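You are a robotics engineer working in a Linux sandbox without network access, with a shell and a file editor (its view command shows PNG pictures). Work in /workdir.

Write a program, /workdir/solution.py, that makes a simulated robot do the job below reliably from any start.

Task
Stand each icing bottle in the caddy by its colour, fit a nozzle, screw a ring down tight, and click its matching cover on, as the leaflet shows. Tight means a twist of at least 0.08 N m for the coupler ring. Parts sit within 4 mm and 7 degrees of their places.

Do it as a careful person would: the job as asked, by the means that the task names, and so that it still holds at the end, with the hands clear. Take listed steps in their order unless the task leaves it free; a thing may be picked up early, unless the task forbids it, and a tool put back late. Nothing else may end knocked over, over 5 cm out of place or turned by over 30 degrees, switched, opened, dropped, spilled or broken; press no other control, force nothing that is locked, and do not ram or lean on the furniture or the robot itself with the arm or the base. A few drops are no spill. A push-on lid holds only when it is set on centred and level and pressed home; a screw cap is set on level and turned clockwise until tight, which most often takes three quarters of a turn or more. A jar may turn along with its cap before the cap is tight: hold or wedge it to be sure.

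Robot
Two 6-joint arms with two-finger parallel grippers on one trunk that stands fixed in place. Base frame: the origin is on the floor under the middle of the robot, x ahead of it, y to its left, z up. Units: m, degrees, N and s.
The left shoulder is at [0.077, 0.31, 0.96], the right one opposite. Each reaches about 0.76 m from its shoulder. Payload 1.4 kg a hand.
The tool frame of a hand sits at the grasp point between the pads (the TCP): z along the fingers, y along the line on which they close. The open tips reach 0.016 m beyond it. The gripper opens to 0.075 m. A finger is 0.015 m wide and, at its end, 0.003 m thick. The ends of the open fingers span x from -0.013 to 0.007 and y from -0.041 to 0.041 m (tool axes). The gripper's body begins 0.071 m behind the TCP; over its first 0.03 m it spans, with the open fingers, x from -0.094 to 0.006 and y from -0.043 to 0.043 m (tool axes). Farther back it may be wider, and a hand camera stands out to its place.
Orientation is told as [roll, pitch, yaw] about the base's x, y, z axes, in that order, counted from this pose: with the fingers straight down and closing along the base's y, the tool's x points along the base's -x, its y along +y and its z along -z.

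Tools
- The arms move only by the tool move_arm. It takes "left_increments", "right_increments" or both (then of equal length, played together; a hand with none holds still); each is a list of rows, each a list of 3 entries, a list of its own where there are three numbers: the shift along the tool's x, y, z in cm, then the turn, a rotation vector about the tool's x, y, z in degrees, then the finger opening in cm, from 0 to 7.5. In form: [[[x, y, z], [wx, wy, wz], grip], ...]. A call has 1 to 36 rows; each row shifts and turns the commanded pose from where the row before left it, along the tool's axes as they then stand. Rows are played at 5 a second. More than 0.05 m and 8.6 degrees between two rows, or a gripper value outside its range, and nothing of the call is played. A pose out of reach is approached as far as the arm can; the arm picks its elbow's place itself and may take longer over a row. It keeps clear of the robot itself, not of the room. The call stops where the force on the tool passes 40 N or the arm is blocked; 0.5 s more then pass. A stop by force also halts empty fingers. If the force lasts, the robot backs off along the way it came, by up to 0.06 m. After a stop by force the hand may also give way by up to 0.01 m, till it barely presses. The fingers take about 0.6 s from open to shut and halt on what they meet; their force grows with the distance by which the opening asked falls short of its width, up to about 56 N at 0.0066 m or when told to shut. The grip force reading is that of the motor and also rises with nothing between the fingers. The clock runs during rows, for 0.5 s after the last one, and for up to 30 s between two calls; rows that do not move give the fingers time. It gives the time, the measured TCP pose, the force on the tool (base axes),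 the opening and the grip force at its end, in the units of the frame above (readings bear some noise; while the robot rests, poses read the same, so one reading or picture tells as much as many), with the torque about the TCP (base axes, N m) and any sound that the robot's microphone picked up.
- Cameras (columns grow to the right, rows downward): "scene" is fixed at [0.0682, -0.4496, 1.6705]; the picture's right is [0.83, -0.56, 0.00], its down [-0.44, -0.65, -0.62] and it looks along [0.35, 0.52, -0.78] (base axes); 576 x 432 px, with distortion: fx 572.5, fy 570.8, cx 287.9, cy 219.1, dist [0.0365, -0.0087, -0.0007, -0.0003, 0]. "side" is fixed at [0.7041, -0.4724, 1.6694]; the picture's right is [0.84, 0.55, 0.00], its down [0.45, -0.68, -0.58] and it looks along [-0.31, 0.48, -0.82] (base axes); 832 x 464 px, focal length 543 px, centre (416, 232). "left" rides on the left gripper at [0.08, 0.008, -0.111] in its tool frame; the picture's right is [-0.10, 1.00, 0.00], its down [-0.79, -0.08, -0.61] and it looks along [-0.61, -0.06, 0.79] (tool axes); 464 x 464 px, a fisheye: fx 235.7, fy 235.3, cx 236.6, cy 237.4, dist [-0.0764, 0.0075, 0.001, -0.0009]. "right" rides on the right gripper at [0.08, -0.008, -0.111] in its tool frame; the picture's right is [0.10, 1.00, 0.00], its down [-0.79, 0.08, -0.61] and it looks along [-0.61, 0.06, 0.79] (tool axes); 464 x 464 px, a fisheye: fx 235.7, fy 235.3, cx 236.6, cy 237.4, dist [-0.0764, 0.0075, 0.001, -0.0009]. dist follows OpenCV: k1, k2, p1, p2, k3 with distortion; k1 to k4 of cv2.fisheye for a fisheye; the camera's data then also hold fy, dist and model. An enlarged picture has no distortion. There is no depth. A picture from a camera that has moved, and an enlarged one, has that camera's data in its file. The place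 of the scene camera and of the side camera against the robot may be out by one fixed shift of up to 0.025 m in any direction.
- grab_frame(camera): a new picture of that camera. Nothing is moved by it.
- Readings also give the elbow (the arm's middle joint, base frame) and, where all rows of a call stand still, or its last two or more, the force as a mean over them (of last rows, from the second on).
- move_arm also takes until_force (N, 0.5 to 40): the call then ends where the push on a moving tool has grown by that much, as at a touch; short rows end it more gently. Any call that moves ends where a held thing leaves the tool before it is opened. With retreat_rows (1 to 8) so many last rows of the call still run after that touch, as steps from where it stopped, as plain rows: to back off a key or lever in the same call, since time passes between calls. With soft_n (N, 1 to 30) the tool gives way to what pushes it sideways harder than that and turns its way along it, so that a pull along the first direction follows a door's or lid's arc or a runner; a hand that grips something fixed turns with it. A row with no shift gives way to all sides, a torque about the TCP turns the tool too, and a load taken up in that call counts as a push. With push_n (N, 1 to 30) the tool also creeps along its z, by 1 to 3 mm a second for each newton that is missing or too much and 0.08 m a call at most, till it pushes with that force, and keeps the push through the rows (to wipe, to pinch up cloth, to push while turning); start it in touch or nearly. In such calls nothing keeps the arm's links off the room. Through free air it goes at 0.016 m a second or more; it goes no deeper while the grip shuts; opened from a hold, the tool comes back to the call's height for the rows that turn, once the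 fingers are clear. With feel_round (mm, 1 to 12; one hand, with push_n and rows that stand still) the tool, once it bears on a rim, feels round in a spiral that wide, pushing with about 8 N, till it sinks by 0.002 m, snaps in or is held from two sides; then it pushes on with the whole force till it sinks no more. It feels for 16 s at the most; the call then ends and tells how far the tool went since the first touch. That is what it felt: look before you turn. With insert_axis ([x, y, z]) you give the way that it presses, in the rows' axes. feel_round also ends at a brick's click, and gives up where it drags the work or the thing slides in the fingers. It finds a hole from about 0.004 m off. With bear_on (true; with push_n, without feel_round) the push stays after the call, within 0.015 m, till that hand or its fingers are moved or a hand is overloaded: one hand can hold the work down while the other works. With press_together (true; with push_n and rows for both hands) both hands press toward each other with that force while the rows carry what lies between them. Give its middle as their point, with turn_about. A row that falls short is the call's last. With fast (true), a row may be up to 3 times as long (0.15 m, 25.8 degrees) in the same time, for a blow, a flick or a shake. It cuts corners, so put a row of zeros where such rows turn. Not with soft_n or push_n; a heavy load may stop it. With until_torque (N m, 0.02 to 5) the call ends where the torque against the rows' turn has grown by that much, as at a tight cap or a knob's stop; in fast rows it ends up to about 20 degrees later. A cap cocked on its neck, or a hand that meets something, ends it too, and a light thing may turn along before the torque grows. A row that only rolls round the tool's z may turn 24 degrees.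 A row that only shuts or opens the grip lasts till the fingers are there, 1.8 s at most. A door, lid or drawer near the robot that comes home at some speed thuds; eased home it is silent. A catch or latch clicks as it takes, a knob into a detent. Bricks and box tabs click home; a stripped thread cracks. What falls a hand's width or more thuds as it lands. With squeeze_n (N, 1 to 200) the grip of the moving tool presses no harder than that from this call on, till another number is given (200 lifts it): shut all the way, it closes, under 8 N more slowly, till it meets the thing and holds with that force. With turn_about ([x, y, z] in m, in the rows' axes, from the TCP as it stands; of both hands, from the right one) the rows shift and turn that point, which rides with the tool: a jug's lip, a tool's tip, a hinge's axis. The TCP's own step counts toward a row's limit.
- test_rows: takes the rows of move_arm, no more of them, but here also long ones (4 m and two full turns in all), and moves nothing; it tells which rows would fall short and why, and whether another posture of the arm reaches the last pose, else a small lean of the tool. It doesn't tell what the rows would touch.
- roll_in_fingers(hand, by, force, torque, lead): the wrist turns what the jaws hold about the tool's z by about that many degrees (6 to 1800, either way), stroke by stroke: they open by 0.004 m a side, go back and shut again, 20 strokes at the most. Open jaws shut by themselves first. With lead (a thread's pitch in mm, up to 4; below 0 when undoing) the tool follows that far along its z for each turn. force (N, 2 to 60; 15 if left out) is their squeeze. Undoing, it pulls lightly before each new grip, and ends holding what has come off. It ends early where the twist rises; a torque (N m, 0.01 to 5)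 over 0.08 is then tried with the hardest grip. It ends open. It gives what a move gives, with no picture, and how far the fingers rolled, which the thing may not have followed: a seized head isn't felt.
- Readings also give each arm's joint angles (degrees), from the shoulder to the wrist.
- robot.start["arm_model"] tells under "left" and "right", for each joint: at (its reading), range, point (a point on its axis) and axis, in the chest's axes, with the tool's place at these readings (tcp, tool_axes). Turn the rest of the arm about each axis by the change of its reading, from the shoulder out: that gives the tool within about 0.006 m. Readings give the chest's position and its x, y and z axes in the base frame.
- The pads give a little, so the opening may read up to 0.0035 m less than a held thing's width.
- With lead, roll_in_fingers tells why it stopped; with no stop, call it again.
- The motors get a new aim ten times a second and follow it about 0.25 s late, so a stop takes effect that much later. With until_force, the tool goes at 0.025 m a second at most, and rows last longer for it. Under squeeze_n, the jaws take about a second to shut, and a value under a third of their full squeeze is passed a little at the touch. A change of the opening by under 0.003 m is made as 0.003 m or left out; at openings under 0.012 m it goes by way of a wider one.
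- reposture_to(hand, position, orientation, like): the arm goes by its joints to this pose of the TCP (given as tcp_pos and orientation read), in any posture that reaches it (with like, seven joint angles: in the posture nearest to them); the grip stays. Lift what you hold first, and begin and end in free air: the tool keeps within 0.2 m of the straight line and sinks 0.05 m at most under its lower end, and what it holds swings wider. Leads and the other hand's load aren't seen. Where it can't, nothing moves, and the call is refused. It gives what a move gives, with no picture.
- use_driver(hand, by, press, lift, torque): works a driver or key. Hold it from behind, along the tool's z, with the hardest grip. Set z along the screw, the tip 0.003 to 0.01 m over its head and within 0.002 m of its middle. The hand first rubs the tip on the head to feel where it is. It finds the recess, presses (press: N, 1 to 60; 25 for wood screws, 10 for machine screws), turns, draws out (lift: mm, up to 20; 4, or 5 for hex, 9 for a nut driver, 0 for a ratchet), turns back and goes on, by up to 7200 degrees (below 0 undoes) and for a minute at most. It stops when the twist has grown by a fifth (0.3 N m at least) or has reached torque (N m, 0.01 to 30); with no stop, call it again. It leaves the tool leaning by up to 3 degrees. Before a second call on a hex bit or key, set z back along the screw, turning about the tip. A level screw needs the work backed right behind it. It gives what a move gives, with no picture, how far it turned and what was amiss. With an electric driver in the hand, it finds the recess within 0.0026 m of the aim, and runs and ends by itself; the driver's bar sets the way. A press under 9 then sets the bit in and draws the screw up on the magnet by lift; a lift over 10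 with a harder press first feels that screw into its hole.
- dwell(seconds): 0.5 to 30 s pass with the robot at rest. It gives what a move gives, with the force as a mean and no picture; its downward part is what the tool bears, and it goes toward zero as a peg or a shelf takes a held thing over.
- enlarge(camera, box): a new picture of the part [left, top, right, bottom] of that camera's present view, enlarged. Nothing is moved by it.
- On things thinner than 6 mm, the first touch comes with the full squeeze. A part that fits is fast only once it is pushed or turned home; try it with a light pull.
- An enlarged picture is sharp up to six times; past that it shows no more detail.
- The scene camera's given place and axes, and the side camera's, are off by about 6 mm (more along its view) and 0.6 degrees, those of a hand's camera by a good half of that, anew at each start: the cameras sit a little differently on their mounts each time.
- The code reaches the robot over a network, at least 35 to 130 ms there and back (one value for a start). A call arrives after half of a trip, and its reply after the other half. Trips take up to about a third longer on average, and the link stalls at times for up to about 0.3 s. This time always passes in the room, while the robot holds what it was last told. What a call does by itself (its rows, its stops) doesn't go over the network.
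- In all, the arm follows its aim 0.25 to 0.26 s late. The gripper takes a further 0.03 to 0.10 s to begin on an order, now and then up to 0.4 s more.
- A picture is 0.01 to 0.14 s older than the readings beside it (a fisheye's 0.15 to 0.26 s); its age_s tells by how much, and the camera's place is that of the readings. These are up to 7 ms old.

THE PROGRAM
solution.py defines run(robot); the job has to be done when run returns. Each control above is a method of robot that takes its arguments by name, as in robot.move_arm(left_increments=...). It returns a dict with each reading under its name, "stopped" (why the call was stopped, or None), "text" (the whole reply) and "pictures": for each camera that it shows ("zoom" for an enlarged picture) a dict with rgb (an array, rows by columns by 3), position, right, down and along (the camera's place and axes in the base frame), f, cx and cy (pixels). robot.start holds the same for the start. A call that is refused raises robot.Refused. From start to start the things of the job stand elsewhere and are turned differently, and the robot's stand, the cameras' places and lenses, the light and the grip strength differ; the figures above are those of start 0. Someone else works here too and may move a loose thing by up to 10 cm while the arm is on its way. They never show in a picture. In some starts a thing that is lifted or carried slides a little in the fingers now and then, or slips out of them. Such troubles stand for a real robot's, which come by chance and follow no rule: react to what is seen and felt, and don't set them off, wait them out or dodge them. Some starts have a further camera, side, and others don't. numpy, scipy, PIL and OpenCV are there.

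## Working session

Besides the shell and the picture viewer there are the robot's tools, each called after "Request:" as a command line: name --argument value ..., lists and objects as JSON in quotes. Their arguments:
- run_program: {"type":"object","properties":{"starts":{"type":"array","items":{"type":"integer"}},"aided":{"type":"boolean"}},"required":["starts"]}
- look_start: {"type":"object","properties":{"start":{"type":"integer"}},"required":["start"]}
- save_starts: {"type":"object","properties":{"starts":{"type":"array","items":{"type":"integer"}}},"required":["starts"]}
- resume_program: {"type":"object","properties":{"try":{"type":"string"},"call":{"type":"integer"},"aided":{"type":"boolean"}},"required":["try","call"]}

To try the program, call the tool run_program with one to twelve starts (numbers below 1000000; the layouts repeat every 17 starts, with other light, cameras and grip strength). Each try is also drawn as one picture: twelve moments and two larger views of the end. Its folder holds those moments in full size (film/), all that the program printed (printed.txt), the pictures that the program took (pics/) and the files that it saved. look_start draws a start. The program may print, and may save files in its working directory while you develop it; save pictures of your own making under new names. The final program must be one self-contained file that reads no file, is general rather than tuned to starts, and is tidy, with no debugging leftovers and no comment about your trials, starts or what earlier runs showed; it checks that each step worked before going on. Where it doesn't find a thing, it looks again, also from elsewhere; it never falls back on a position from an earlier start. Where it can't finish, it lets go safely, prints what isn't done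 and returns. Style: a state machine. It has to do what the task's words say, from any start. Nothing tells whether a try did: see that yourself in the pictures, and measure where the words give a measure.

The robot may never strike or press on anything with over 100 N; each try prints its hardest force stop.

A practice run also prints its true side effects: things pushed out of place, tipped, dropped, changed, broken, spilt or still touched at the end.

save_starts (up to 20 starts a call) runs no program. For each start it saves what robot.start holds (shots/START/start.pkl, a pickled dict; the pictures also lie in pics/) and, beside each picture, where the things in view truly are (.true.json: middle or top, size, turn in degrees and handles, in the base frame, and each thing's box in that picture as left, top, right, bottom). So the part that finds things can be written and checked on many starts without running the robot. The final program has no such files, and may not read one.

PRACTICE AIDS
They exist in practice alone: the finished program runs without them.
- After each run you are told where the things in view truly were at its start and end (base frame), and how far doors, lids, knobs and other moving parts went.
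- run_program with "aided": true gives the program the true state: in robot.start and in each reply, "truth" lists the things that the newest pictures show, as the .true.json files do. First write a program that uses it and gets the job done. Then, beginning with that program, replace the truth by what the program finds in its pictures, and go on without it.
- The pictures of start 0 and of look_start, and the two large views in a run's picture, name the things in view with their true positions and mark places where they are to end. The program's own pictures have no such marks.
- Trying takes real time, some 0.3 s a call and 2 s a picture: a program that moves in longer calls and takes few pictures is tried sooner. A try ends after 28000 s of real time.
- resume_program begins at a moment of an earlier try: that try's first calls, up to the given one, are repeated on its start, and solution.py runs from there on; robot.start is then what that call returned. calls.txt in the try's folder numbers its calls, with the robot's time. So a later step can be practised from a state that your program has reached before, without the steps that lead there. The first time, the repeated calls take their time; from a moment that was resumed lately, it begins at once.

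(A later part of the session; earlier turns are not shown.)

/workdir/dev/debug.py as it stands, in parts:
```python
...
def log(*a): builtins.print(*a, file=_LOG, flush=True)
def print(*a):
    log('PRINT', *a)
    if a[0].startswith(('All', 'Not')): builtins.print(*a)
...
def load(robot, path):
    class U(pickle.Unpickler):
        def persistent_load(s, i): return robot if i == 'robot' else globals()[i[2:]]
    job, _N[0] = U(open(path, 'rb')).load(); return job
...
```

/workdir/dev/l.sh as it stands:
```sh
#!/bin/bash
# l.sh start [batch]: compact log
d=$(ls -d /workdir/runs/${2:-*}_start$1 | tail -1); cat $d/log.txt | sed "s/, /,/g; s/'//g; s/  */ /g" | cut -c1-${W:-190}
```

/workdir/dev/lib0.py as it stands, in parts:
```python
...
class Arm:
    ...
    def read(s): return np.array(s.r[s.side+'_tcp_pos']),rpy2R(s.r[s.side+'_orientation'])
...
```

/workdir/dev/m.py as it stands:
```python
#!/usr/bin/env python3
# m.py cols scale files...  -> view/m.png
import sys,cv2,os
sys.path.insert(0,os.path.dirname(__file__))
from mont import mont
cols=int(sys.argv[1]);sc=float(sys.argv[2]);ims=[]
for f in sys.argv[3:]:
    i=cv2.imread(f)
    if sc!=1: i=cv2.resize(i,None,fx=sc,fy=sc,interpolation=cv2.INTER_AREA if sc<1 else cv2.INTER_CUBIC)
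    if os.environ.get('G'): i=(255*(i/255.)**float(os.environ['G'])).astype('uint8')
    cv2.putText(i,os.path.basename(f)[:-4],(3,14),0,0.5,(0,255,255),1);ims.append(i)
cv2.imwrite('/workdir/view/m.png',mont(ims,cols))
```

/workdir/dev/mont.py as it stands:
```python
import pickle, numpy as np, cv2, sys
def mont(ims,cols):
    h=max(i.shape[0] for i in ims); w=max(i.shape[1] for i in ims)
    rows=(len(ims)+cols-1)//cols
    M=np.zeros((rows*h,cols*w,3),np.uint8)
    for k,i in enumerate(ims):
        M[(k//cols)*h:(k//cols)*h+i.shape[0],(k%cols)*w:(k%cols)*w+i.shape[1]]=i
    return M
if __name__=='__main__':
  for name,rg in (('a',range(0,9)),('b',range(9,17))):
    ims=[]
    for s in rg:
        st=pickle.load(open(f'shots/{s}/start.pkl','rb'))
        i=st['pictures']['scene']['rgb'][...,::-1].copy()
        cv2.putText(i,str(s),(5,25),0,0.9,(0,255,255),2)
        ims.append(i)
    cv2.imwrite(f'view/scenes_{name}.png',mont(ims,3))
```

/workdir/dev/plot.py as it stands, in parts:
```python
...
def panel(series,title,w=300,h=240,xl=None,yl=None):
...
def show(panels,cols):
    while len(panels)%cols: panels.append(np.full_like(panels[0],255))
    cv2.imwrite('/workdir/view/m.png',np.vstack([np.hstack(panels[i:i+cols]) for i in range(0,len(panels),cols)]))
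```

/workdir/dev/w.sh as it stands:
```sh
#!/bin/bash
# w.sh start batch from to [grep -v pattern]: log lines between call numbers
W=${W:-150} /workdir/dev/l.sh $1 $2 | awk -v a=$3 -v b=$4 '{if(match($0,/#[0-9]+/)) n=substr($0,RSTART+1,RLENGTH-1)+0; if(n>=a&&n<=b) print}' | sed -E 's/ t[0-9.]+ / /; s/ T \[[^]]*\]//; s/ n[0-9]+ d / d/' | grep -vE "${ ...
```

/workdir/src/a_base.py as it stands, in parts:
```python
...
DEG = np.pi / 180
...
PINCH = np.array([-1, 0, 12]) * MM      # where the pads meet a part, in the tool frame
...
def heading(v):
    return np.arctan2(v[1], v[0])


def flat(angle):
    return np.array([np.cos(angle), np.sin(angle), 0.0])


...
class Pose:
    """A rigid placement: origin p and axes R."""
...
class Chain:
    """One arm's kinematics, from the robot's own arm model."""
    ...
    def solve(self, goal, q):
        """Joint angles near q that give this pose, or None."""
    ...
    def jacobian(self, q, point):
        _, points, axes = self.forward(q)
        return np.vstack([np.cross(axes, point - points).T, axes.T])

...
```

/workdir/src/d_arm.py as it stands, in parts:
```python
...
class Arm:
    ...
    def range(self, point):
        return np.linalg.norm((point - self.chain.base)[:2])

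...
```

View /workdir/view/m.png

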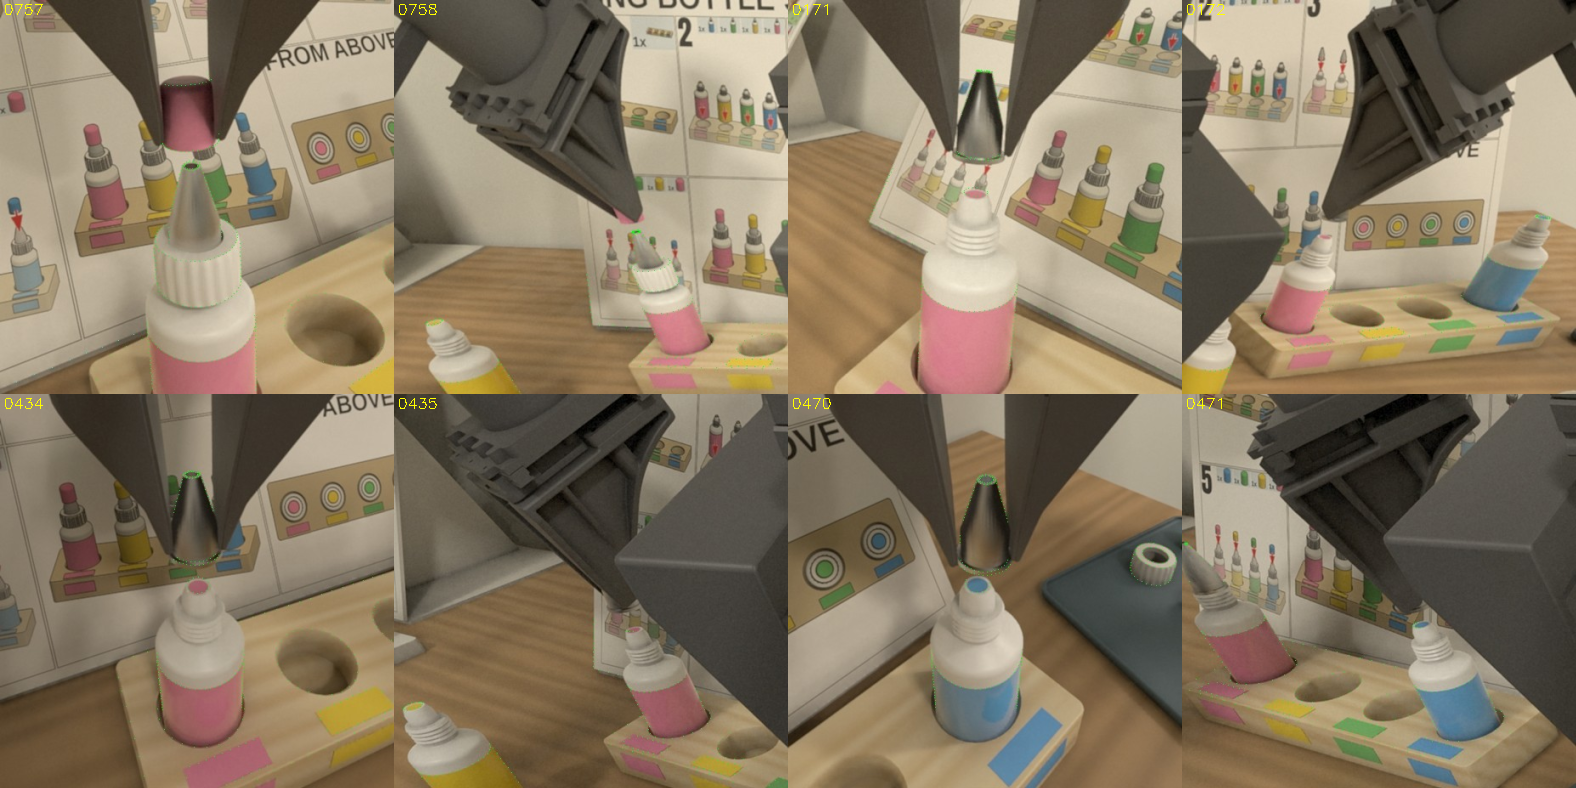

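```bash
cd /workdir && cat > dev/k4.py <<'E'
import sys,glob,pickle
sys.path.insert(0,'/workdir/dev');from plot import *
exec(open('/workdir/src/a_base.py').read())
np.set_printoptions(precision=2,suppress=True,linewidth=200)
A=[]
for d in sorted(glob.glob(f'/workdir/runs/{sys.argv[1]}_start*')):
    s=int(d.split('start')[1])%17;st=pickle.load(open(f'/workdir/shots/{s}/start.pkl','rb'));ch={k:Chain(st['arm_model'][k],np.array(st['chest position'])) for k in('left','right')}
    R=pickle.load(open(d+'/rec.pkl','rb'))
    for a,b in zip(R,R[1:]):
        if b[7][2]>9 and abs(a[7][2])<4 and a[1]==b[1] and np.linalg.norm(b[3]-b[5])>.004:
            c=ch[b[1]];q0=c.solve(Pose(a[5],a[6]),a[2]);c0=c.solve(Pose(a[3],a[4]),a[2]);qr=c.solve(Pose(b[5],b[6]),b[2]);qc=c.solve(Pose(b[3],b[4]),b[2])
            if qc is None: continue
            J=c.jacobian(qr,b[5]);lev=b[6]@PINCH;Fv=np.array([0,0,b[7][2]])
            A.append((s,J.T@np.r_[b[7],b[8]],J.T@np.r_[Fv,np.cross(lev,Fv)],(qr-qc)-(q0-c0),q0-qr))
S=np.array([a[0] for a in A]);tau,tv,d1,d2=(np.array([a[k] for a in A]) for k in (1,2,3,4))
print(len(A))
for s in set(S):
    m=S==s;print(s,'Kp',(tau[m]*d1[m]).sum(0)/(d1[m]**2).sum(0),'Kp(vert)',(tv[m]*d1[m]).sum(0)/(d1[m]**2).sum(0),'d2/d1',(d2[m]*d1[m]).sum(0)/(d1[m]**2).sum(0))
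P=[panel([(d1[S==s,j]/DEG,tau[S==s,j]) for s in set(S)],f'J{j} tau vs cmd lag') for j in range(6)]
P+=[panel([(d1[S==s,j]/DEG,d2[S==s,j]/DEG) for s in set(S)],f'J{j} read defl vs cmd lag') for j in range(6)]
P+=[panel([(tv[S==s,j],tau[S==s,j]) for s in set(S)],f'J{j} tau vs tau vertical') for j in range(6)]
show(P,6)
E
python3 dev/k4.py 020
```

```text
85
0 Kp [ -1.66 320.25  84.96  33.04  24.44  15.81] Kp(vert) [  0.   319.34 110.01  -1.35  40.07  -2.55] d2/d1 [-0.48  0.42 -0.39 -0.49 -0.13 -0.23]
1 Kp [  6.28 342.25 272.14  14.27  21.66  -3.07] Kp(vert) [  0.   342.08 291.99  17.68  34.    -2.55] d2/d1 [-0.64  0.47  0.07 -0.47 -0.24 -0.19]
13 Kp [  7.53 336.31 353.88  17.12  19.74   1.42] Kp(vert) [  0.   335.66 351.24  10.82  28.22  -0.19] d2/d1 [-0.76  0.45  0.41 -0.75 -0.42 -0.71]
6 Kp [288.41 328.95 146.59  13.32  13.99   7.03] Kp(vert) [  0.   341.97 173.95  26.94  22.85   4.15] d2/d1 [-0.96  0.62 -0.51 -0.38 -0.63 -0.77]
```

View /workdir/view/m.png

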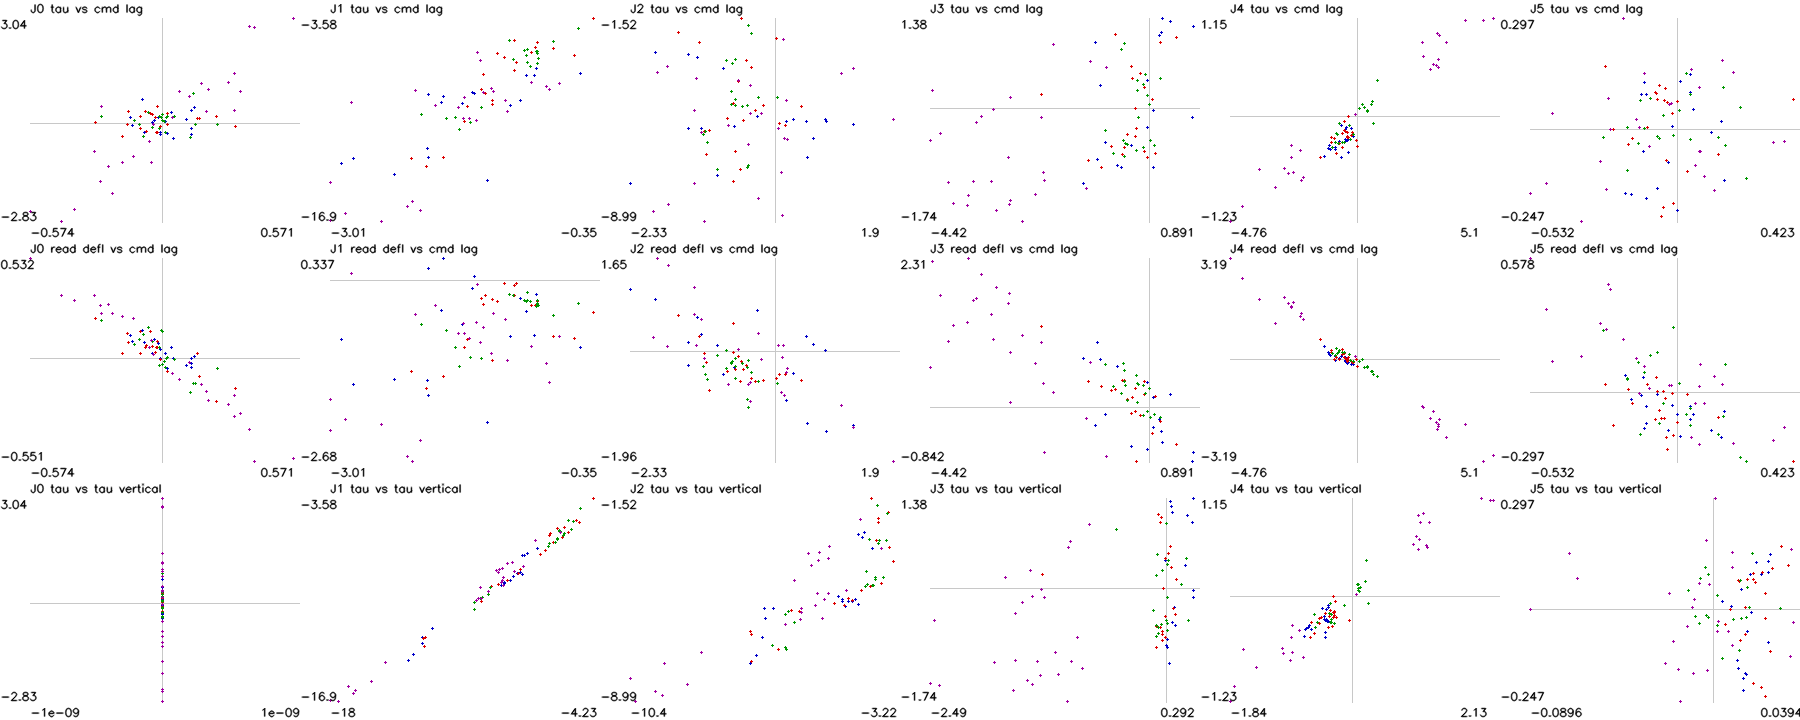

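```bash
cd /workdir && cat > dev/k5.py <<'E'
import sys,glob,pickle
from scipy.optimize import minimize
exec(open('/workdir/src/a_base.py').read())
np.set_printoptions(precision=2,suppress=True,linewidth=200)
A=[]
for d in sorted(sum((glob.glob(f'/workdir/runs/{b}_start*') for b in sys.argv[1:]),[])):
    s=int(d.split('start')[1])%17;st=pickle.load(open(f'/workdir/shots/{s}/start.pkl','rb'));ch={k:Chain(st['arm_model'][k],np.array(st['chest position'])) for k in('left','right')}
    R=pickle.load(open(d+'/rec.pkl','rb'))
    for a,b in zip(R,R[1:]):
        if b[7][2]>9 and abs(a[7][2])<4 and a[1]==b[1] and np.linalg.norm(b[3]-b[5])>.004:
            c=ch[b[1]];q0=c.solve(Pose(a[5],a[6]),a[2]);c0=c.solve(Pose(a[3],a[4]),a[2]);qr=c.solve(Pose(b[5],b[6]),b[2]);qc=c.solve(Pose(b[3],b[4]),b[2])
            if qc is None: continue
            J=c.jacobian(qr,b[5]);u=flat(heading(b[5]-c.base));S=np.diag([1.5,1.5,1.5,.06,.06,.06])**2;S[:3,:3]+=49*np.outer(u,u)
            A.append((s,J,np.r_[b[7],b[8]],S,(qr-qc)-(q0-c0),q0-qr,c.jacobian(qr,b[5]+b[6]@PINCH)))
def nll(x,B):
    K=np.exp(x)[[0,0,0,1,2,3]];t=0
    for s,J,W,S,d1,d2,_ in B:
        r=J.T@W/K-d1;C=J.T@S@J/np.outer(K,K)+np.eye(6)*(.3*DEG)**2;t+=r@np.linalg.solve(C,r)+np.linalg.slogdet(C)[1]
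    return t
for s in sorted({a[0] for a in A})+[None]:
    B=[a for a in A if s in(None,a[0])];print(s,len(B),np.exp(minimize(nll,np.log([300,20,15,15]),args=(B,)).x))
X=np.array([a[6][2]*a[4] for a in A]);y=np.array([a[6][2]@a[5] for a in A]);X=np.c_[X[:,:3].sum(1),X[:,3:].sum(1)]
co=np.linalg.lstsq(X,y,rcond=None)[0];print('flex/Kp ratio big, wrist',co,'res mm',(y-X@co).std()*1e3)
E
python3 dev/k5.py 020
```

```text
0 18 [4.11e+02 6.69e+01 3.94e+01 4.79e+11]
1 21 [     415.47       96.36       40.89 50733064.18]
6 26 [     410.77       21.54       14.85 20239416.72]
13 20 [3.70e+02 1.32e+11 4.17e+01 1.81e+03]
None 85 [     410.22       34.1        17.27 58283121.25]
flex/Kp ratio big, wrist [ 0.49 -0.14] res mm 1.983318549899886
```

```bash
cd /workdir && W=210 dev/l.sh 1 020 | grep -E "^(==|PRINT)|hardest|blocked|out of reach" | head -22 | cut -c1-330; W=330 dev/l.sh 1 020 | grep -E "^#(9[5-9]|20[6-9]) "; dev/w.sh 1 020 1 30 | grep -E "nozzle|cover|ring|==" | cut -c1-100 | head -40
```

```text
== survey real0 None 
== choose real22 None 
== search real22 None 
== choose real140 None 
== search real140 None 
#98 t201.7 l n21 [57.3,72.2,921.0] F [0.2,-4.8,1.1] T [-0.01,0.01,-0.02] o 75.1 0.1 ["left hand out of reach,approached as far as the arm can: row 18 (row 18: the arm would meet the robots body; short by 0.004 
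PRINT search: the left arm stopped: out of reach
== recover real188 None 
== choose real189 None 
== search real189 None 
#209 t429.9 r n19 [33.1,-138.5,929.8] F [8.0,-8.3,2.4] T [-0.15,-0.03,0.06] o 75.1 0.2 stopped in row 17 (right hand): the arm was blocked (forearm on the robots body); the commanded pose is now the measured on
PRINT search: the right arm stopped: stopped in row 17 (right hand): the arm was blocked (forearm on the robots body); the commanded pose is now the measured one
== recover real388 None 
#210 t430.7 r n1 [33.2,-138.5,929.8] F [9.0,-6.2,2.5] T [-0.14,-0.01,0.04] o 75.1 0.1 [the right forearm leant on something,up to 14 N,hardest press of base,trunk or arm so far: 39 N,stops so far: 1] lag [0.1,0
== choose real389 None 
== search real389 None 
#211 t434.7 r n17 [248.7,-456.7,954.2] F [0.9,-1.2,-1.2] T [0.0,-0.03,0.01] o 75.1 0.1 [the right forearm leant on something,up to 14 N,hardest press of base,trunk or arm so far: 39 N,stops so far: 1] lag [-1.3
#212 t437.2 l n9 [276.5,273.5,922.6] F [4.3,-0.4,3.3] T [-0.08,0.0,0.0] o 75.1 0.1 [hardest press of base,trunk or arm so far: 39 N,stops so far: 1] lag [-0.5,0.8,0.6]
#214 t439.6 l n5 [271.8,373.1,921.4] F [-1.6,-2.0,-1.3] T [0.05,0.02,0.0] o 75.1 0.0 [hardest press of base,trunk or arm so far: 39 N,stops so far: 1] lag [0.6,0.7,-0.6]
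#216 t442.4 l n7 [243.5,247.2,923.0] F [4.9,0.0,1.5] T [0.0,0.01,-0.01] o 75.1 0.0 [hardest press of base,trunk or arm so far: 39 N,stops so far: 1] lag [0.8,-0.2,1.0]
#218 t445.2 l n7 [415.5,276.9,921.8] F [-5.3,-0.9,-1.0] T [0.02,0.01,0.02] o 75.1 0.0 [hardest press of base,trunk or arm so far: 39 N,stops so far: 1] lag [-0.6,-0.0,-0.4]
#220 t447.8 l n7 [299.6,165.2,924.1] F [0.9,0.5,-0.4] T [-0.07,-0.04,-0.03] o 75.1 0.1 [hardest press of base,trunk or arm so far: 39 N,stops so far: 1] lag [1.7,-1.2,2.1]
#96 t196.8 l n19 [499.2,165.2,921.8] F [-5.8,1.1,-1.6] T [0.02,0.02,0.07] o 75.1 0.0 lag [0.5,3.5,-0.0]
#98 t201.7 l n21 [57.3,72.2,921.0] F [0.2,-4.8,1.1] T [-0.01,0.01,-0.02] o 75.1 0.1 ["left hand out of reach,approached as far as the arm can: row 18 (row 18: the arm would meet the robots body; short by 0.004 m and 1.0 degrees)"] lag [0.0,0.0,0.0]
#99 t202.6 l n1 [57.1,72.2,921.2] F [-0.2,-3.4,0.3] T [-0.02,0.01,-0.03] o 75.1 0.0 lag [-0.2,0.1,0.2]
#206 t423.2 l n8 [249.7,458.8,961.8] F [4.0,2.9,1.7] T [-0.03,-0.07,0.01] o 75.1 0.1 lag [-0.3,-1.2,1.8]
#207 t425.2 r n7 [247.3,-321.3,920.8] F [3.4,-1.9,1.5] T [0.08,0.01,0.07] o 75.1 0.1 lag [-1.5,-0.2,-1.1]
#209 t429.9 r n19 [33.1,-138.5,929.8] F [8.0,-8.3,2.4] T [-0.15,-0.03,0.06] o 75.1 0.2 stopped in row 17 (right hand): the arm was blocked (forearm on the robots body); the commanded pose is now the measured one ["right hand out of reach,approached as far as the arm can: row 16 (row 16: the arm would meet the robots body; short 
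== choose real22 None 
== search real22 None 
```

```bash
cd /workdir && dev/w.sh 1 020 1 330 | grep -E "^#|^==" | awk '{printf "%s%s ", $1, ($1=="=="? $2:$2 $4)}' | cut -c1-1500; echo; dev/w.sh 1 020 1 330 | grep -E "nozzle|cover|ring" | cut -c1-60 | awk '{print $1}' | uniq -c | tr '\n' ' '; cd runs/020_start1/dbg; python3 /workdir/dev/m.py 4 0.7 $(ls | head -12)
```

```text
#1r[249.2,-459.3,962.0] #2l[298.7,329.8,948.6] #4l[381.8,177.6,961.0] #6l[250.0,461.9,960.2] #7r[327.4,-199.2,952.3] ==choose ==search #9r[251.3,-459.7,956.3] #10l[310.4,238.5,924.1] #12l[261.4,148.4,921.3] #14l[373.2,334.1,922.5] #16l[252.7,289.6,921.2] #18l[435.3,179.8,920.5] #20l[200.9,173.5,920.8] #22l[259.0,375.4,923.7] #24l[377.8,80.1,917.8] #26l[504.7,282.2,924.1] #28l[220.7,48.8,922.0] #30l[448.6,438.1,923.7] #32l[224.2,394.8,926.1] #34l[489.6,140.2,920.8] #36l[128.8,121.0,918.4] #38l[334.3,484.9,921.8] #40l[250.8,461.0,959.7] #41r[312.5,-141.0,925.9] #43r[250.1,-461.0,959.1] #44l[514.7,235.9,926.3] #46l[187.6,438.0,918.6] #48l[117.1,117.8,922.5] #50l[513.1,375.4,919.9] #52l[447.6,50.4,922.6] #54l[235.9,529.3,921.2] #56l[249.1,460.2,959.4] #57r[419.5,-184.4,922.7] #59r[250.3,-461.2,957.5] #60l[516.9,314.4,924.0] #62l[251.6,457.2,957.8] #63r[184.7,-157.5,923.4] #65r[251.9,-457.5,961.5] #66l[465.3,515.5,919.8] #68l[487.0,131.6,924.1] #70l[89.9,489.1,920.0] ==choose ==search #72l[277.1,271.4,925.4] #74l[227.8,188.9,921.4] #76l[345.2,361.2,923.2] #78l[249.8,328.0,922.9] #80l[400.1,216.1,920.4] #82l[205.4,179.3,919.7] #84l[233.5,403.6,921.1] #86l[348.6,119.7,922.4] #88l[470.7,312.1,920.2] #90l[188.2,89.0,923.0] #92l[417.7,469.0,921.3] #94l[164.9,457.7,922.0] #96l[499.2,165.2,921.8] #98l[57.3,72.2,921.0] ==recover #99l[57.1,72.2,921.2] ==choose ==search #100l[277.8,274.0,922.2] #102l[242.8,363.8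,924.2] #104l[222.4,200.6,923.4] #106l[393.9,327.5,922.5] #108l[360.9,177.7,924.

      3 ==      11 seer#323      12 seer#326 
```

View /workdir/view/m.png

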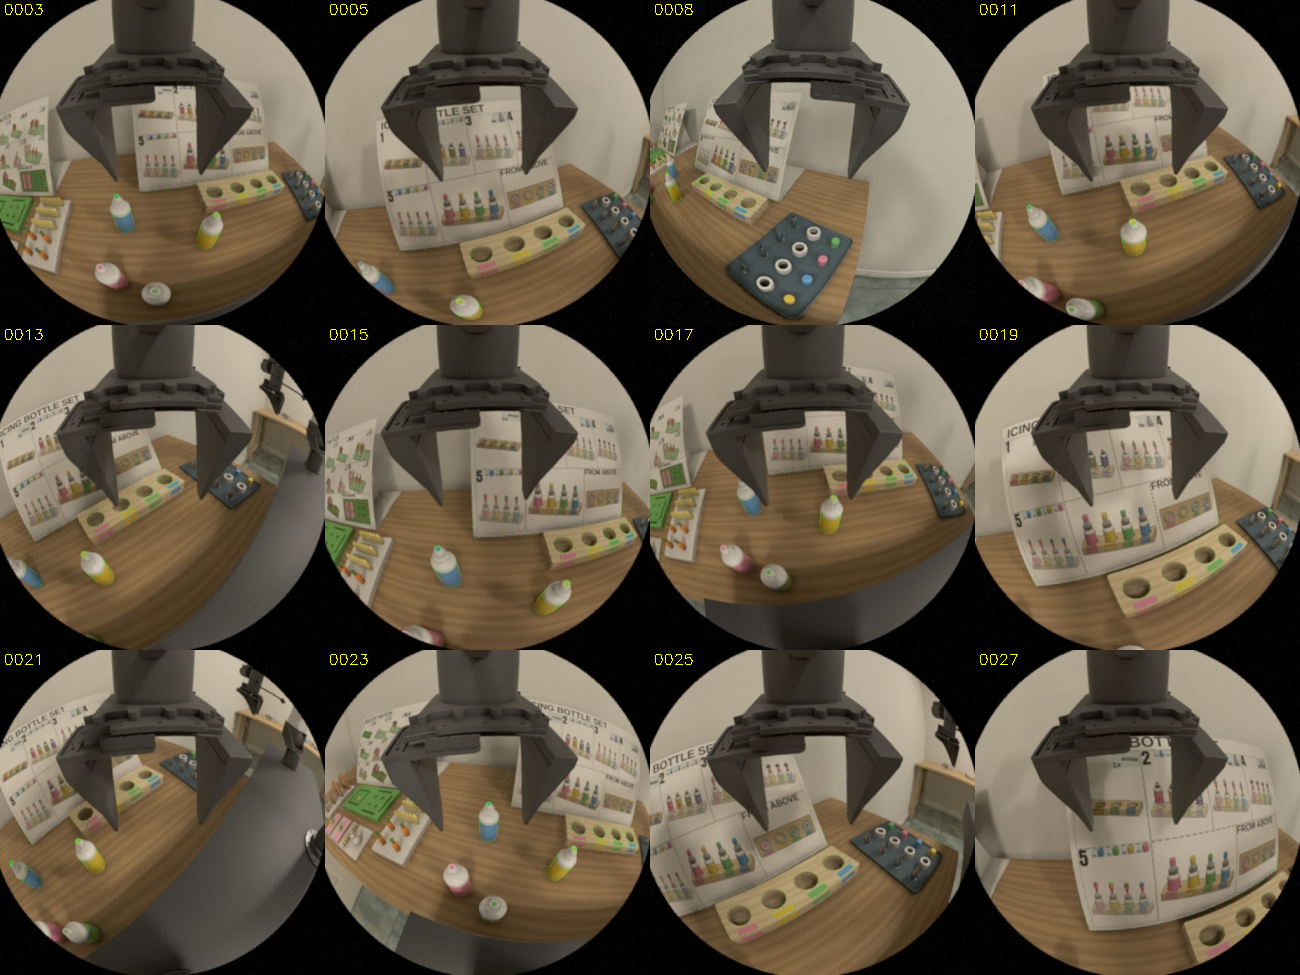

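```bash
cd /workdir && dev/w.sh 0 020 818 834 "caddy|leaflet|cover|bottle|^#" | cut -c1-120; echo; dev/w.sh 6 020 700 738 "caddy|leaflet|nozzle|ring|bottle|green|yellow|blue" | cut -c1-120 | tail -28; grep -h MISSING runs/020_start*/log.txt | awk '{print substr($1,1,4),$2,($3 ~ /^q/ ? "" : $3)}' | sort | uniq -c | tr '\n' ';'; cd runs; python3 /workdir/dev/m.py 4 0.7 020_start0/dbg/{0829,0830}.jpg  020_start6/dbg/{0727,0728}.jpg
```

```text
== release real1414 (ring,blue) ring 
== inspect real1416 (ring,blue) ring 
 seel#823 nozzle q0.78/0.78 sh0.42 d[0.0,1.7,0.7] 1.8 own [-0.2,-0.3,83.4] lean 2.3 ERR[1,-3,0] 
 seel#823 ring q0.85/0.84 sh0.75 d[0.3,-0.1,-0.4] 1.2 own [-0.0,-0.1,79.6] lean 0.9 ERR[2,-4,-1] 
== choose real1419 (ring,blue) ring 
== screw real1419 (ring,blue) ring 
 seel#827 nozzle q0.39/0.48 sh0.56 d[0.2,0.0,0.5] 1.5 own [-0.2,-0.3,83.4] lean 2.3 MISSING
 seel#827 ring q0.67/0.72 sh0.74 d[-0.1,0.2,0.2] 0.7 own [0.0,0.0,80.0] lean 0.1 ERR[2,-4,-1] 
 seel#830 nozzle q0.72/0.72 sh0.42 d[0.3,0.5,0.6] 0.6 own [0.1,-0.5,83.4] lean 1.8 ERR[2,-3,-1] 
 seel#830 ring q0.58/0.58 sh0.82 d[-0.3,0.3,-0.1] 1.6 own [-0.2,-0.0,80.0] lean 0.0 MISSING
 seer#831 ring q0.58/0.53 sh0.62 d[1.4,1.0,-0.9] 0.6 own [-0.2,0.0,80.0] lean 0.0 MISSING
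PRINT screw: the ring is not seen where it should be
== choose real1431 (ring,blue) ring 
== screw real1431 (ring,blue) ring 

 seer#722 pink cover q0.77/0.77 sh1.00 d[0.7,-0.6,0.6] 1.0 own [400.7,-120.3,740.1] lean 0.2 ERR[9,2,0] 
== choose real1317 (cover,pink) pink cover (SPOT,[400.0,-120.0,740.0])
== fetch real1319 (cover,pink) pink cover (left,tilt,37.0,yaw,-51.0,2.13) 
#723 r n20 [251.6,-462.6,959.0] F [4.7,-2.4,1.7] o 32.2 0.0 lag [1.4,-2.7,-1.2]
#724 l n25 [387.8,-110.7,913.8] F [-3.6,5.3,-1.4] o 32.2 0.1 lag [-3.4,-1.7,1.8]
 seel#725 pink cover q0.91 sh1.00 d[-0.3,0.9,1.2] 0.4 own [400.8,-120.2,740.1] lean 0.3 ERR[9,2,0] 
#726 r n3 [249.9,-461.0,939.5] F [-0.4,0.5,0.0] o 32.2 0.1 lag [-0.1,-1.0,-0.5]
#727 l n9 [393.2,-109.0,772.3] F [0.2,-1.4,2.7] o 32.2 0.1 lag [1.8,-0.4,1.2]
 seel#728 pink cover q0.04/0.21 sh1.00 d[0.3,0.2,0.4] 0.1 own [400.8,-120.2,740.1] lean 0.3 MISSING
 seer#729 pink cover q0.00/0.13 sh1.00 d[-0.0,0.0,-0.0] 0.0 own [400.8,-120.2,740.1] lean 0.3 MISSING
PRINT fetch: the pink cover is not seen where it should be
== recover real1332 (cover,pink) pink cover 
#730 l n1 [393.3,-108.8,771.9] F [-3.9,3.7,0.5] o 32.2 0.0 lag [0.5,-0.7,0.0]
== choose real1333 (cover,pink) pink cover 
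== fetch real1334 (cover,pink) pink cover (left,tilt,37.0,yaw,-51.0,2.13) 
#731 r n2 [250.5,-459.4,961.2] F [-1.7,1.2,-1.6] o 32.2 0.0 lag [0.4,0.6,1.1]
#732 l n8 [393.0,-110.2,909.4] F [2.9,-2.6,-1.3] o 32.2 0.1 lag [1.5,-1.6,-2.5]
 seel#733 pink cover q0.00/0.00 sh1.00 d[0.0,0.0,0.0] 0.0 own [400.8,-120.2,740.1] lean 0.3 MISSING
 seel#733 pink cover q0.92 sh1.00 d[-0.5,0.6,0.8] 0.7 own [448.8,-161.2,740.0] lean 0.0 ERR[8,2,0] 
PRINT fetch: things have moved round the pink cover
== recover real1338 (cover,pink) pink cover 
#734 l n1 [394.1,-109.1,909.2] F [3.2,-4.5,-0.5] o 32.2 0.2 lag [0.7,-0.4,0.2]
== choose real1338 (cover,pink) pink cover 
== fetch real1339 (cover,pink) pink cover (left,tilt,37.0,yaw,-49.9,2.13) 
#735 l n3 [438.9,-150.1,915.2] F [-5.5,7.9,-2.7] o 32.2 0.1 lag [-0.4,-0.1,3.1]
 seel#736 pink cover q0.89 sh1.00 d[-0.1,2.2,1.1] 0.7 own [448.9,-159.7,740.1] lean 0.2 ERR[8,3,0] 
#737 r n2 [249.4,-459.6,940.6] F [2.5,-1.8,1.8] o 32.2 0.1 lag [-0.6,0.4,0.6]
#738 l n9 [439.9,-148.1,770.7] F [0.8,-1.2,1.1] o 32.2 0.0 lag [0.4,0.2,-0.4]
      1 seel blue bottle;      1 seel leaflet ;      8 seel nozzle ;      1 seel nozzle* ;      3 seel pink bottle;      4 seel pink cover;      9 seel ring ;      2 seel ring* ;      1 seer green cover;      6 seer nozzle ;      1 seer nozzle* ;      7 seer pink bottle;      2 seer pink cover;     11 seer ring ;[ WARN:0@0.010] global loadsave.cpp:275 findDecoder imread_('020_start0/dbg/0829.jpg'): can't open/read file: check file path/integrity
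Traceback (most recent call last):
  File "/workdir/dev/m.py", line 9, in <module>
    if sc!=1: i=cv2.resize(i,None,fx=sc,fy=sc,interpolation=cv2.INTER_AREA if sc<1 else cv2.INTER_CUBIC)
                ~~~~~~~~~~^^^^^^^^^^^^^^^^^^^^^^^^^^^^^^^^^^^^^^^^^^^^^^^^^^^^^^^^^^^^^^^^^^^^^^^^^^^^^^
cv2.error: OpenCV(4.12.0) /io/opencv/modules/imgproc/src/resize.cpp:4208: error: (-215:Assertion failed) !ssize.empty() in function 'resize'
```

View /workdir/view/m.png

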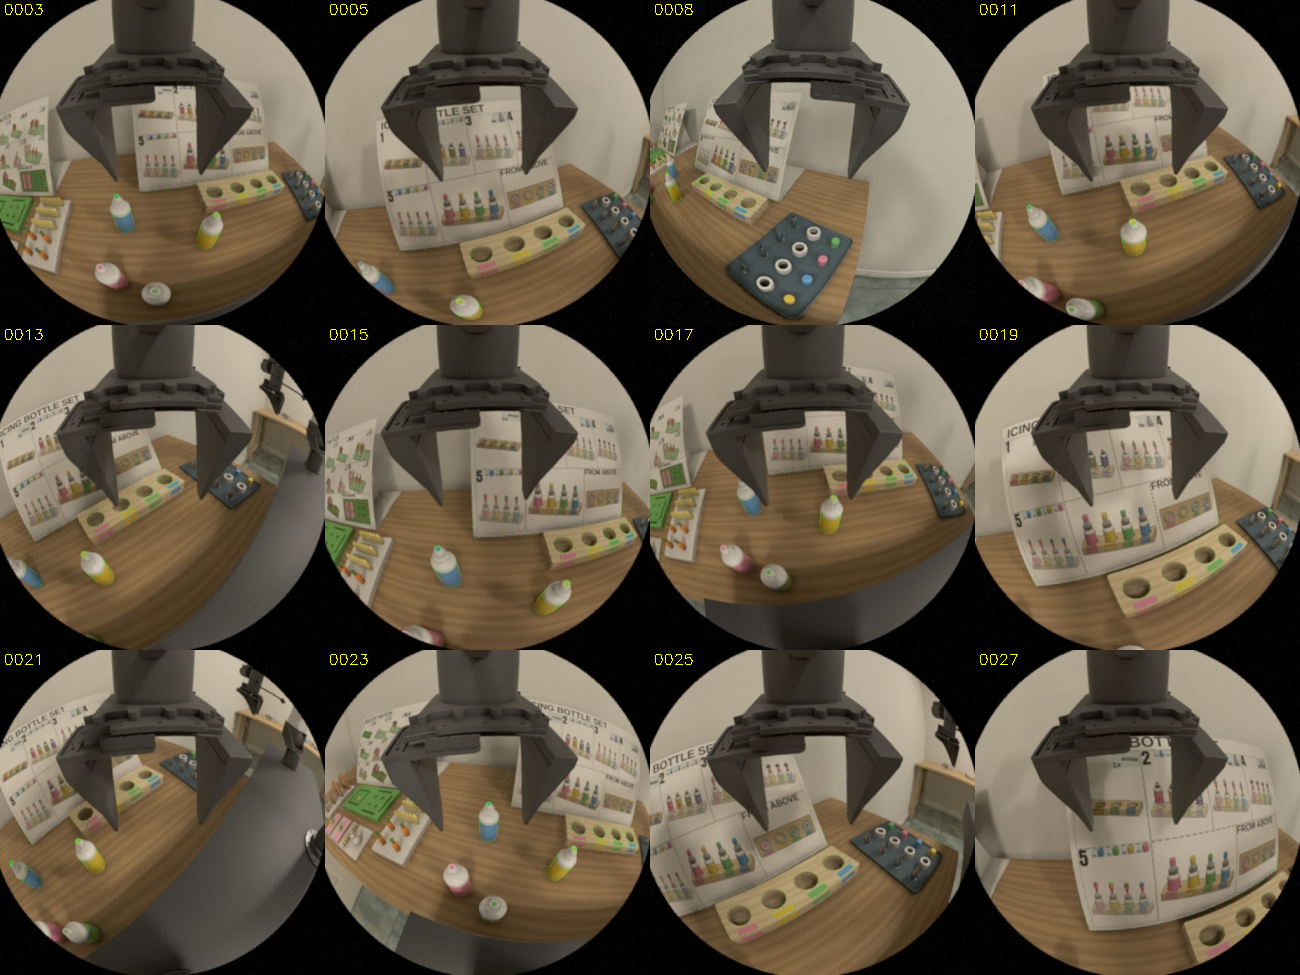

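```bash
cd /workdir && dev/w.sh 6 020 738 797 "caddy|leaflet|nozzle|ring|green|yellow|blue|^#" | cut -c1-120 ; dev/w.sh 6 020 745 754 "see" | cut -c1-100; cd runs/020_start6/dbg; ls | awk -F. '$1>=739' | tr '\n' ' '
```

```text
 seel#739 pink cover q0.75/0.75 sh1.00 d[-0.1,-0.2,-0.2] 0.2 own [448.8,-159.9,740.0] lean 0.2 ERR[8,3,0] 
 seer#740 pink cover q0.79/0.80 sh1.00 d[0.1,-1.5,0.0] 0.3 own [449.5,-160.6,739.4] lean 0.2 ERR[8,2,-1] 
 seel#744 pink cover q0.84/0.83 sh1.00 d[-0.8,-0.1,0.1] 0.8 own [449.4,-160.7,739.4] lean 0.3 ERR[8,2,-1] 
 seer#745 pink cover q0.80/0.74 sh0.49 d[-1.3,-1.5,1.2] 0.1 own [449.5,-160.7,739.4] lean 0.3 ERR[8,2,-1] 
 seel#750 pink cover* q0.87/0.78 sh0.46 d[-2.0,2.9,4.6] 1.8 own [5.4,0.3,16.1] lean 1.2 ERR[7,5,3] 
== carry real1358 (cover,pink) pink cover 
 seel#754 pink cover* q0.60/0.68 sh0.40 d[-0.2,0.1,0.1] 0.2 own [5.4,0.3,16.1] lean 0.2 ERR[4,4,0] 
 seel#754 pink bottle q0.98 sh0.50 d[-1.5,-1.7,0.3] 0.1 own [-100.2,-0.3,8.8] lean 0.2 ERR[7,4,0] 
== lower real1368 (cover,pink) pink cover (left,tilt,38.2,yaw,-21.7,2.0) 
 seel#757 pink cover* q0.60/0.66 sh0.47 d[-2.3,1.1,1.0] 1.3 own [5.9,0.3,15.2] lean 0.9 ERR[3,4,2] 
 seel#757 pink bottle q0.89 sh0.49 d[-0.9,0.3,0.9] 0.1 own [-100.2,-0.5,8.8] lean 0.1 ERR[6,3,0] 
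 seer#758 pink bottle q0.70/0.70 sh0.49 d[0.6,0.7,-0.5] 0.2 own [-100.3,-0.5,8.8] lean 0.1 ERR[6,3,0] 
 seel#762 pink cover* q0.55/0.63 sh0.48 d[-1.6,0.8,0.6] 1.2 own [6.3,0.3,14.6] lean 0.3 ERR[2,5,1] 
 seel#762 pink bottle q0.86/0.86 sh0.41 d[-0.7,-0.4,0.2] 0.3 own [-100.2,-0.6,8.8] lean 0.0 ERR[6,3,0] 
 seer#763 pink bottle q0.76/0.72 sh0.50 d[0.4,0.4,-0.2] 0.1 own [-100.3,-0.6,8.8] lean 0.0 ERR[6,3,0] 
PRINT lower: the pink cover is held up 11 mm over its place
== recover real1387 (cover,pink) pink cover 
== carry real1388 (cover,pink) pink cover 
 seel#773 pink cover* q0.82/0.70 sh0.42 d[-2.5,1.0,1.1] 0.9 own [7.4,0.1,12.5] lean 0.7 ERR[1,7,3] 
 seel#773 pink bottle q0.89 sh0.50 d[0.2,-0.1,-0.2] 0.2 own [-100.3,-0.6,8.8] lean 0.0 ERR[6,4,0] 
== lower real1397 (cover,pink) pink cover (left,tilt,38.6,yaw,-21.9,2.0) 
 seel#776 pink cover* q0.62/0.62 sh0.55 d[-2.7,1.2,1.2] 2.3 own [8.3,0.2,10.3] lean 2.2 ERR[-3,7,3] 
 seel#776 pink bottle q0.93 sh0.54 d[-0.3,0.1,0.2] 0.4 own [-100.3,-0.7,8.9] lean 0.0 ERR[6,4,0] 
 seer#777 pink bottle q0.72/0.74 sh0.49 d[1.2,1.0,-0.7] 0.2 own [-100.3,-0.7,8.9] lean 0.0 ERR[6,3,0] 
 seel#781 pink cover* q0.62/0.68 sh0.54 d[-0.2,0.1,0.1] 0.6 own [8.5,0.1,10.3] lean 0.6 ERR[-1,7,3] 
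 seel#781 pink bottle q0.91 sh0.46 d[0.0,-0.1,-0.1] 0.4 own [-100.3,-0.7,8.9] lean 0.0 ERR[6,3,0] 
 seer#782 pink bottle q0.70/0.74 sh0.49 d[1.1,0.9,-0.6] 0.1 own [-100.3,-0.6,8.9] lean 0.0 ERR[6,4,0] 
PRINT lower: the pink cover is held up 14 mm over its place
== recover real1414 (cover,pink) pink cover 
== carry real1416 (cover,pink) pink cover (SPOT,[520.0,80.0,740.0])
 seel#790 pink cover* q0.68/0.73 sh0.52 d[-1.6,0.8,0.7] 0.6 own [9.2,0.1,9.1] lean 1.0 ERR[-3,7,5] 
 seel#790 pink bottle q0.80/0.86 sh0.47 d[0.7,-0.4,-0.4] 0.1 own [-100.3,-0.7,8.9] lean 0.0 ERR[6,3,0] 
== lower real1424 (cover,pink) pink cover (left,tilt,36.5,yaw,-25.6,2.0) (SPOT,[520.0,80.0,740.0])
 seel#792 pink cover* q0.62/0.73 sh0.59 d[0.1,0.2,0.2] 1.4 own [8.9,0.2,9.1] lean 1.2 ERR[-3,6,5] 
 seel#796 pink cover* q0.63/0.73 sh0.59 d[0.2,0.0,-0.0] 0.7 own [8.8,0.3,9.1] lean 0.4 ERR[-2,7,5] 
PRINT lower: the pink cover is held up 4 mm over its place
== recover real1434 (cover,pink) pink cover (SPOT,[520.0,80.0,740.0])
#746 l n1 [448.2,-159.1,754.5] F [-1.7,3.3,1.8] o 32.2 0.0 lag [-0.3,0.4,1.5]
#747 l n1 [449.3,-160.9,750.7] F [-7.1,8.1,2.4] o 32.2 0.0 lag [-0.1,-0.2,-0.2]
#748 l n2 {squeeze_n: 25} [448.5,-160.2,749.5] F [4.5,-6.6,0.6] o 15.9 26.4 lag [-0.9,0.6,-1.3]
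#749 l n4 [447.1,-160.0,767.4] F [0.7,-0.1,-2.1] o 15.9 23.1 lag [-1.4,0.1,-4.0]
== carry real1358 (cover,pink) pink cover 
#752 r n1 [250.0,-458.7,960.3] F [0.2,-1.1,-0.7] o 32.2 0.0 lag [-0.1,1.2,0.3]
#753 l n17 [626.3,75.1,915.3] F [-9.9,3.1,-1.4] o 15.9 23.3 lag [2.4,-0.1,3.0]
0739.jpg 0740.jpg 0744.jpg 0745.jpg 0750.jpg 0751.jpg 0754.jpg 0757.jpg 0758.jpg 0762.jpg 0763.jpg 0773.jpg 0776.jpg 0777.jpg 0781.jpg 0782.jpg 0790.jpg 0792.jpg 0796.jpg 
```

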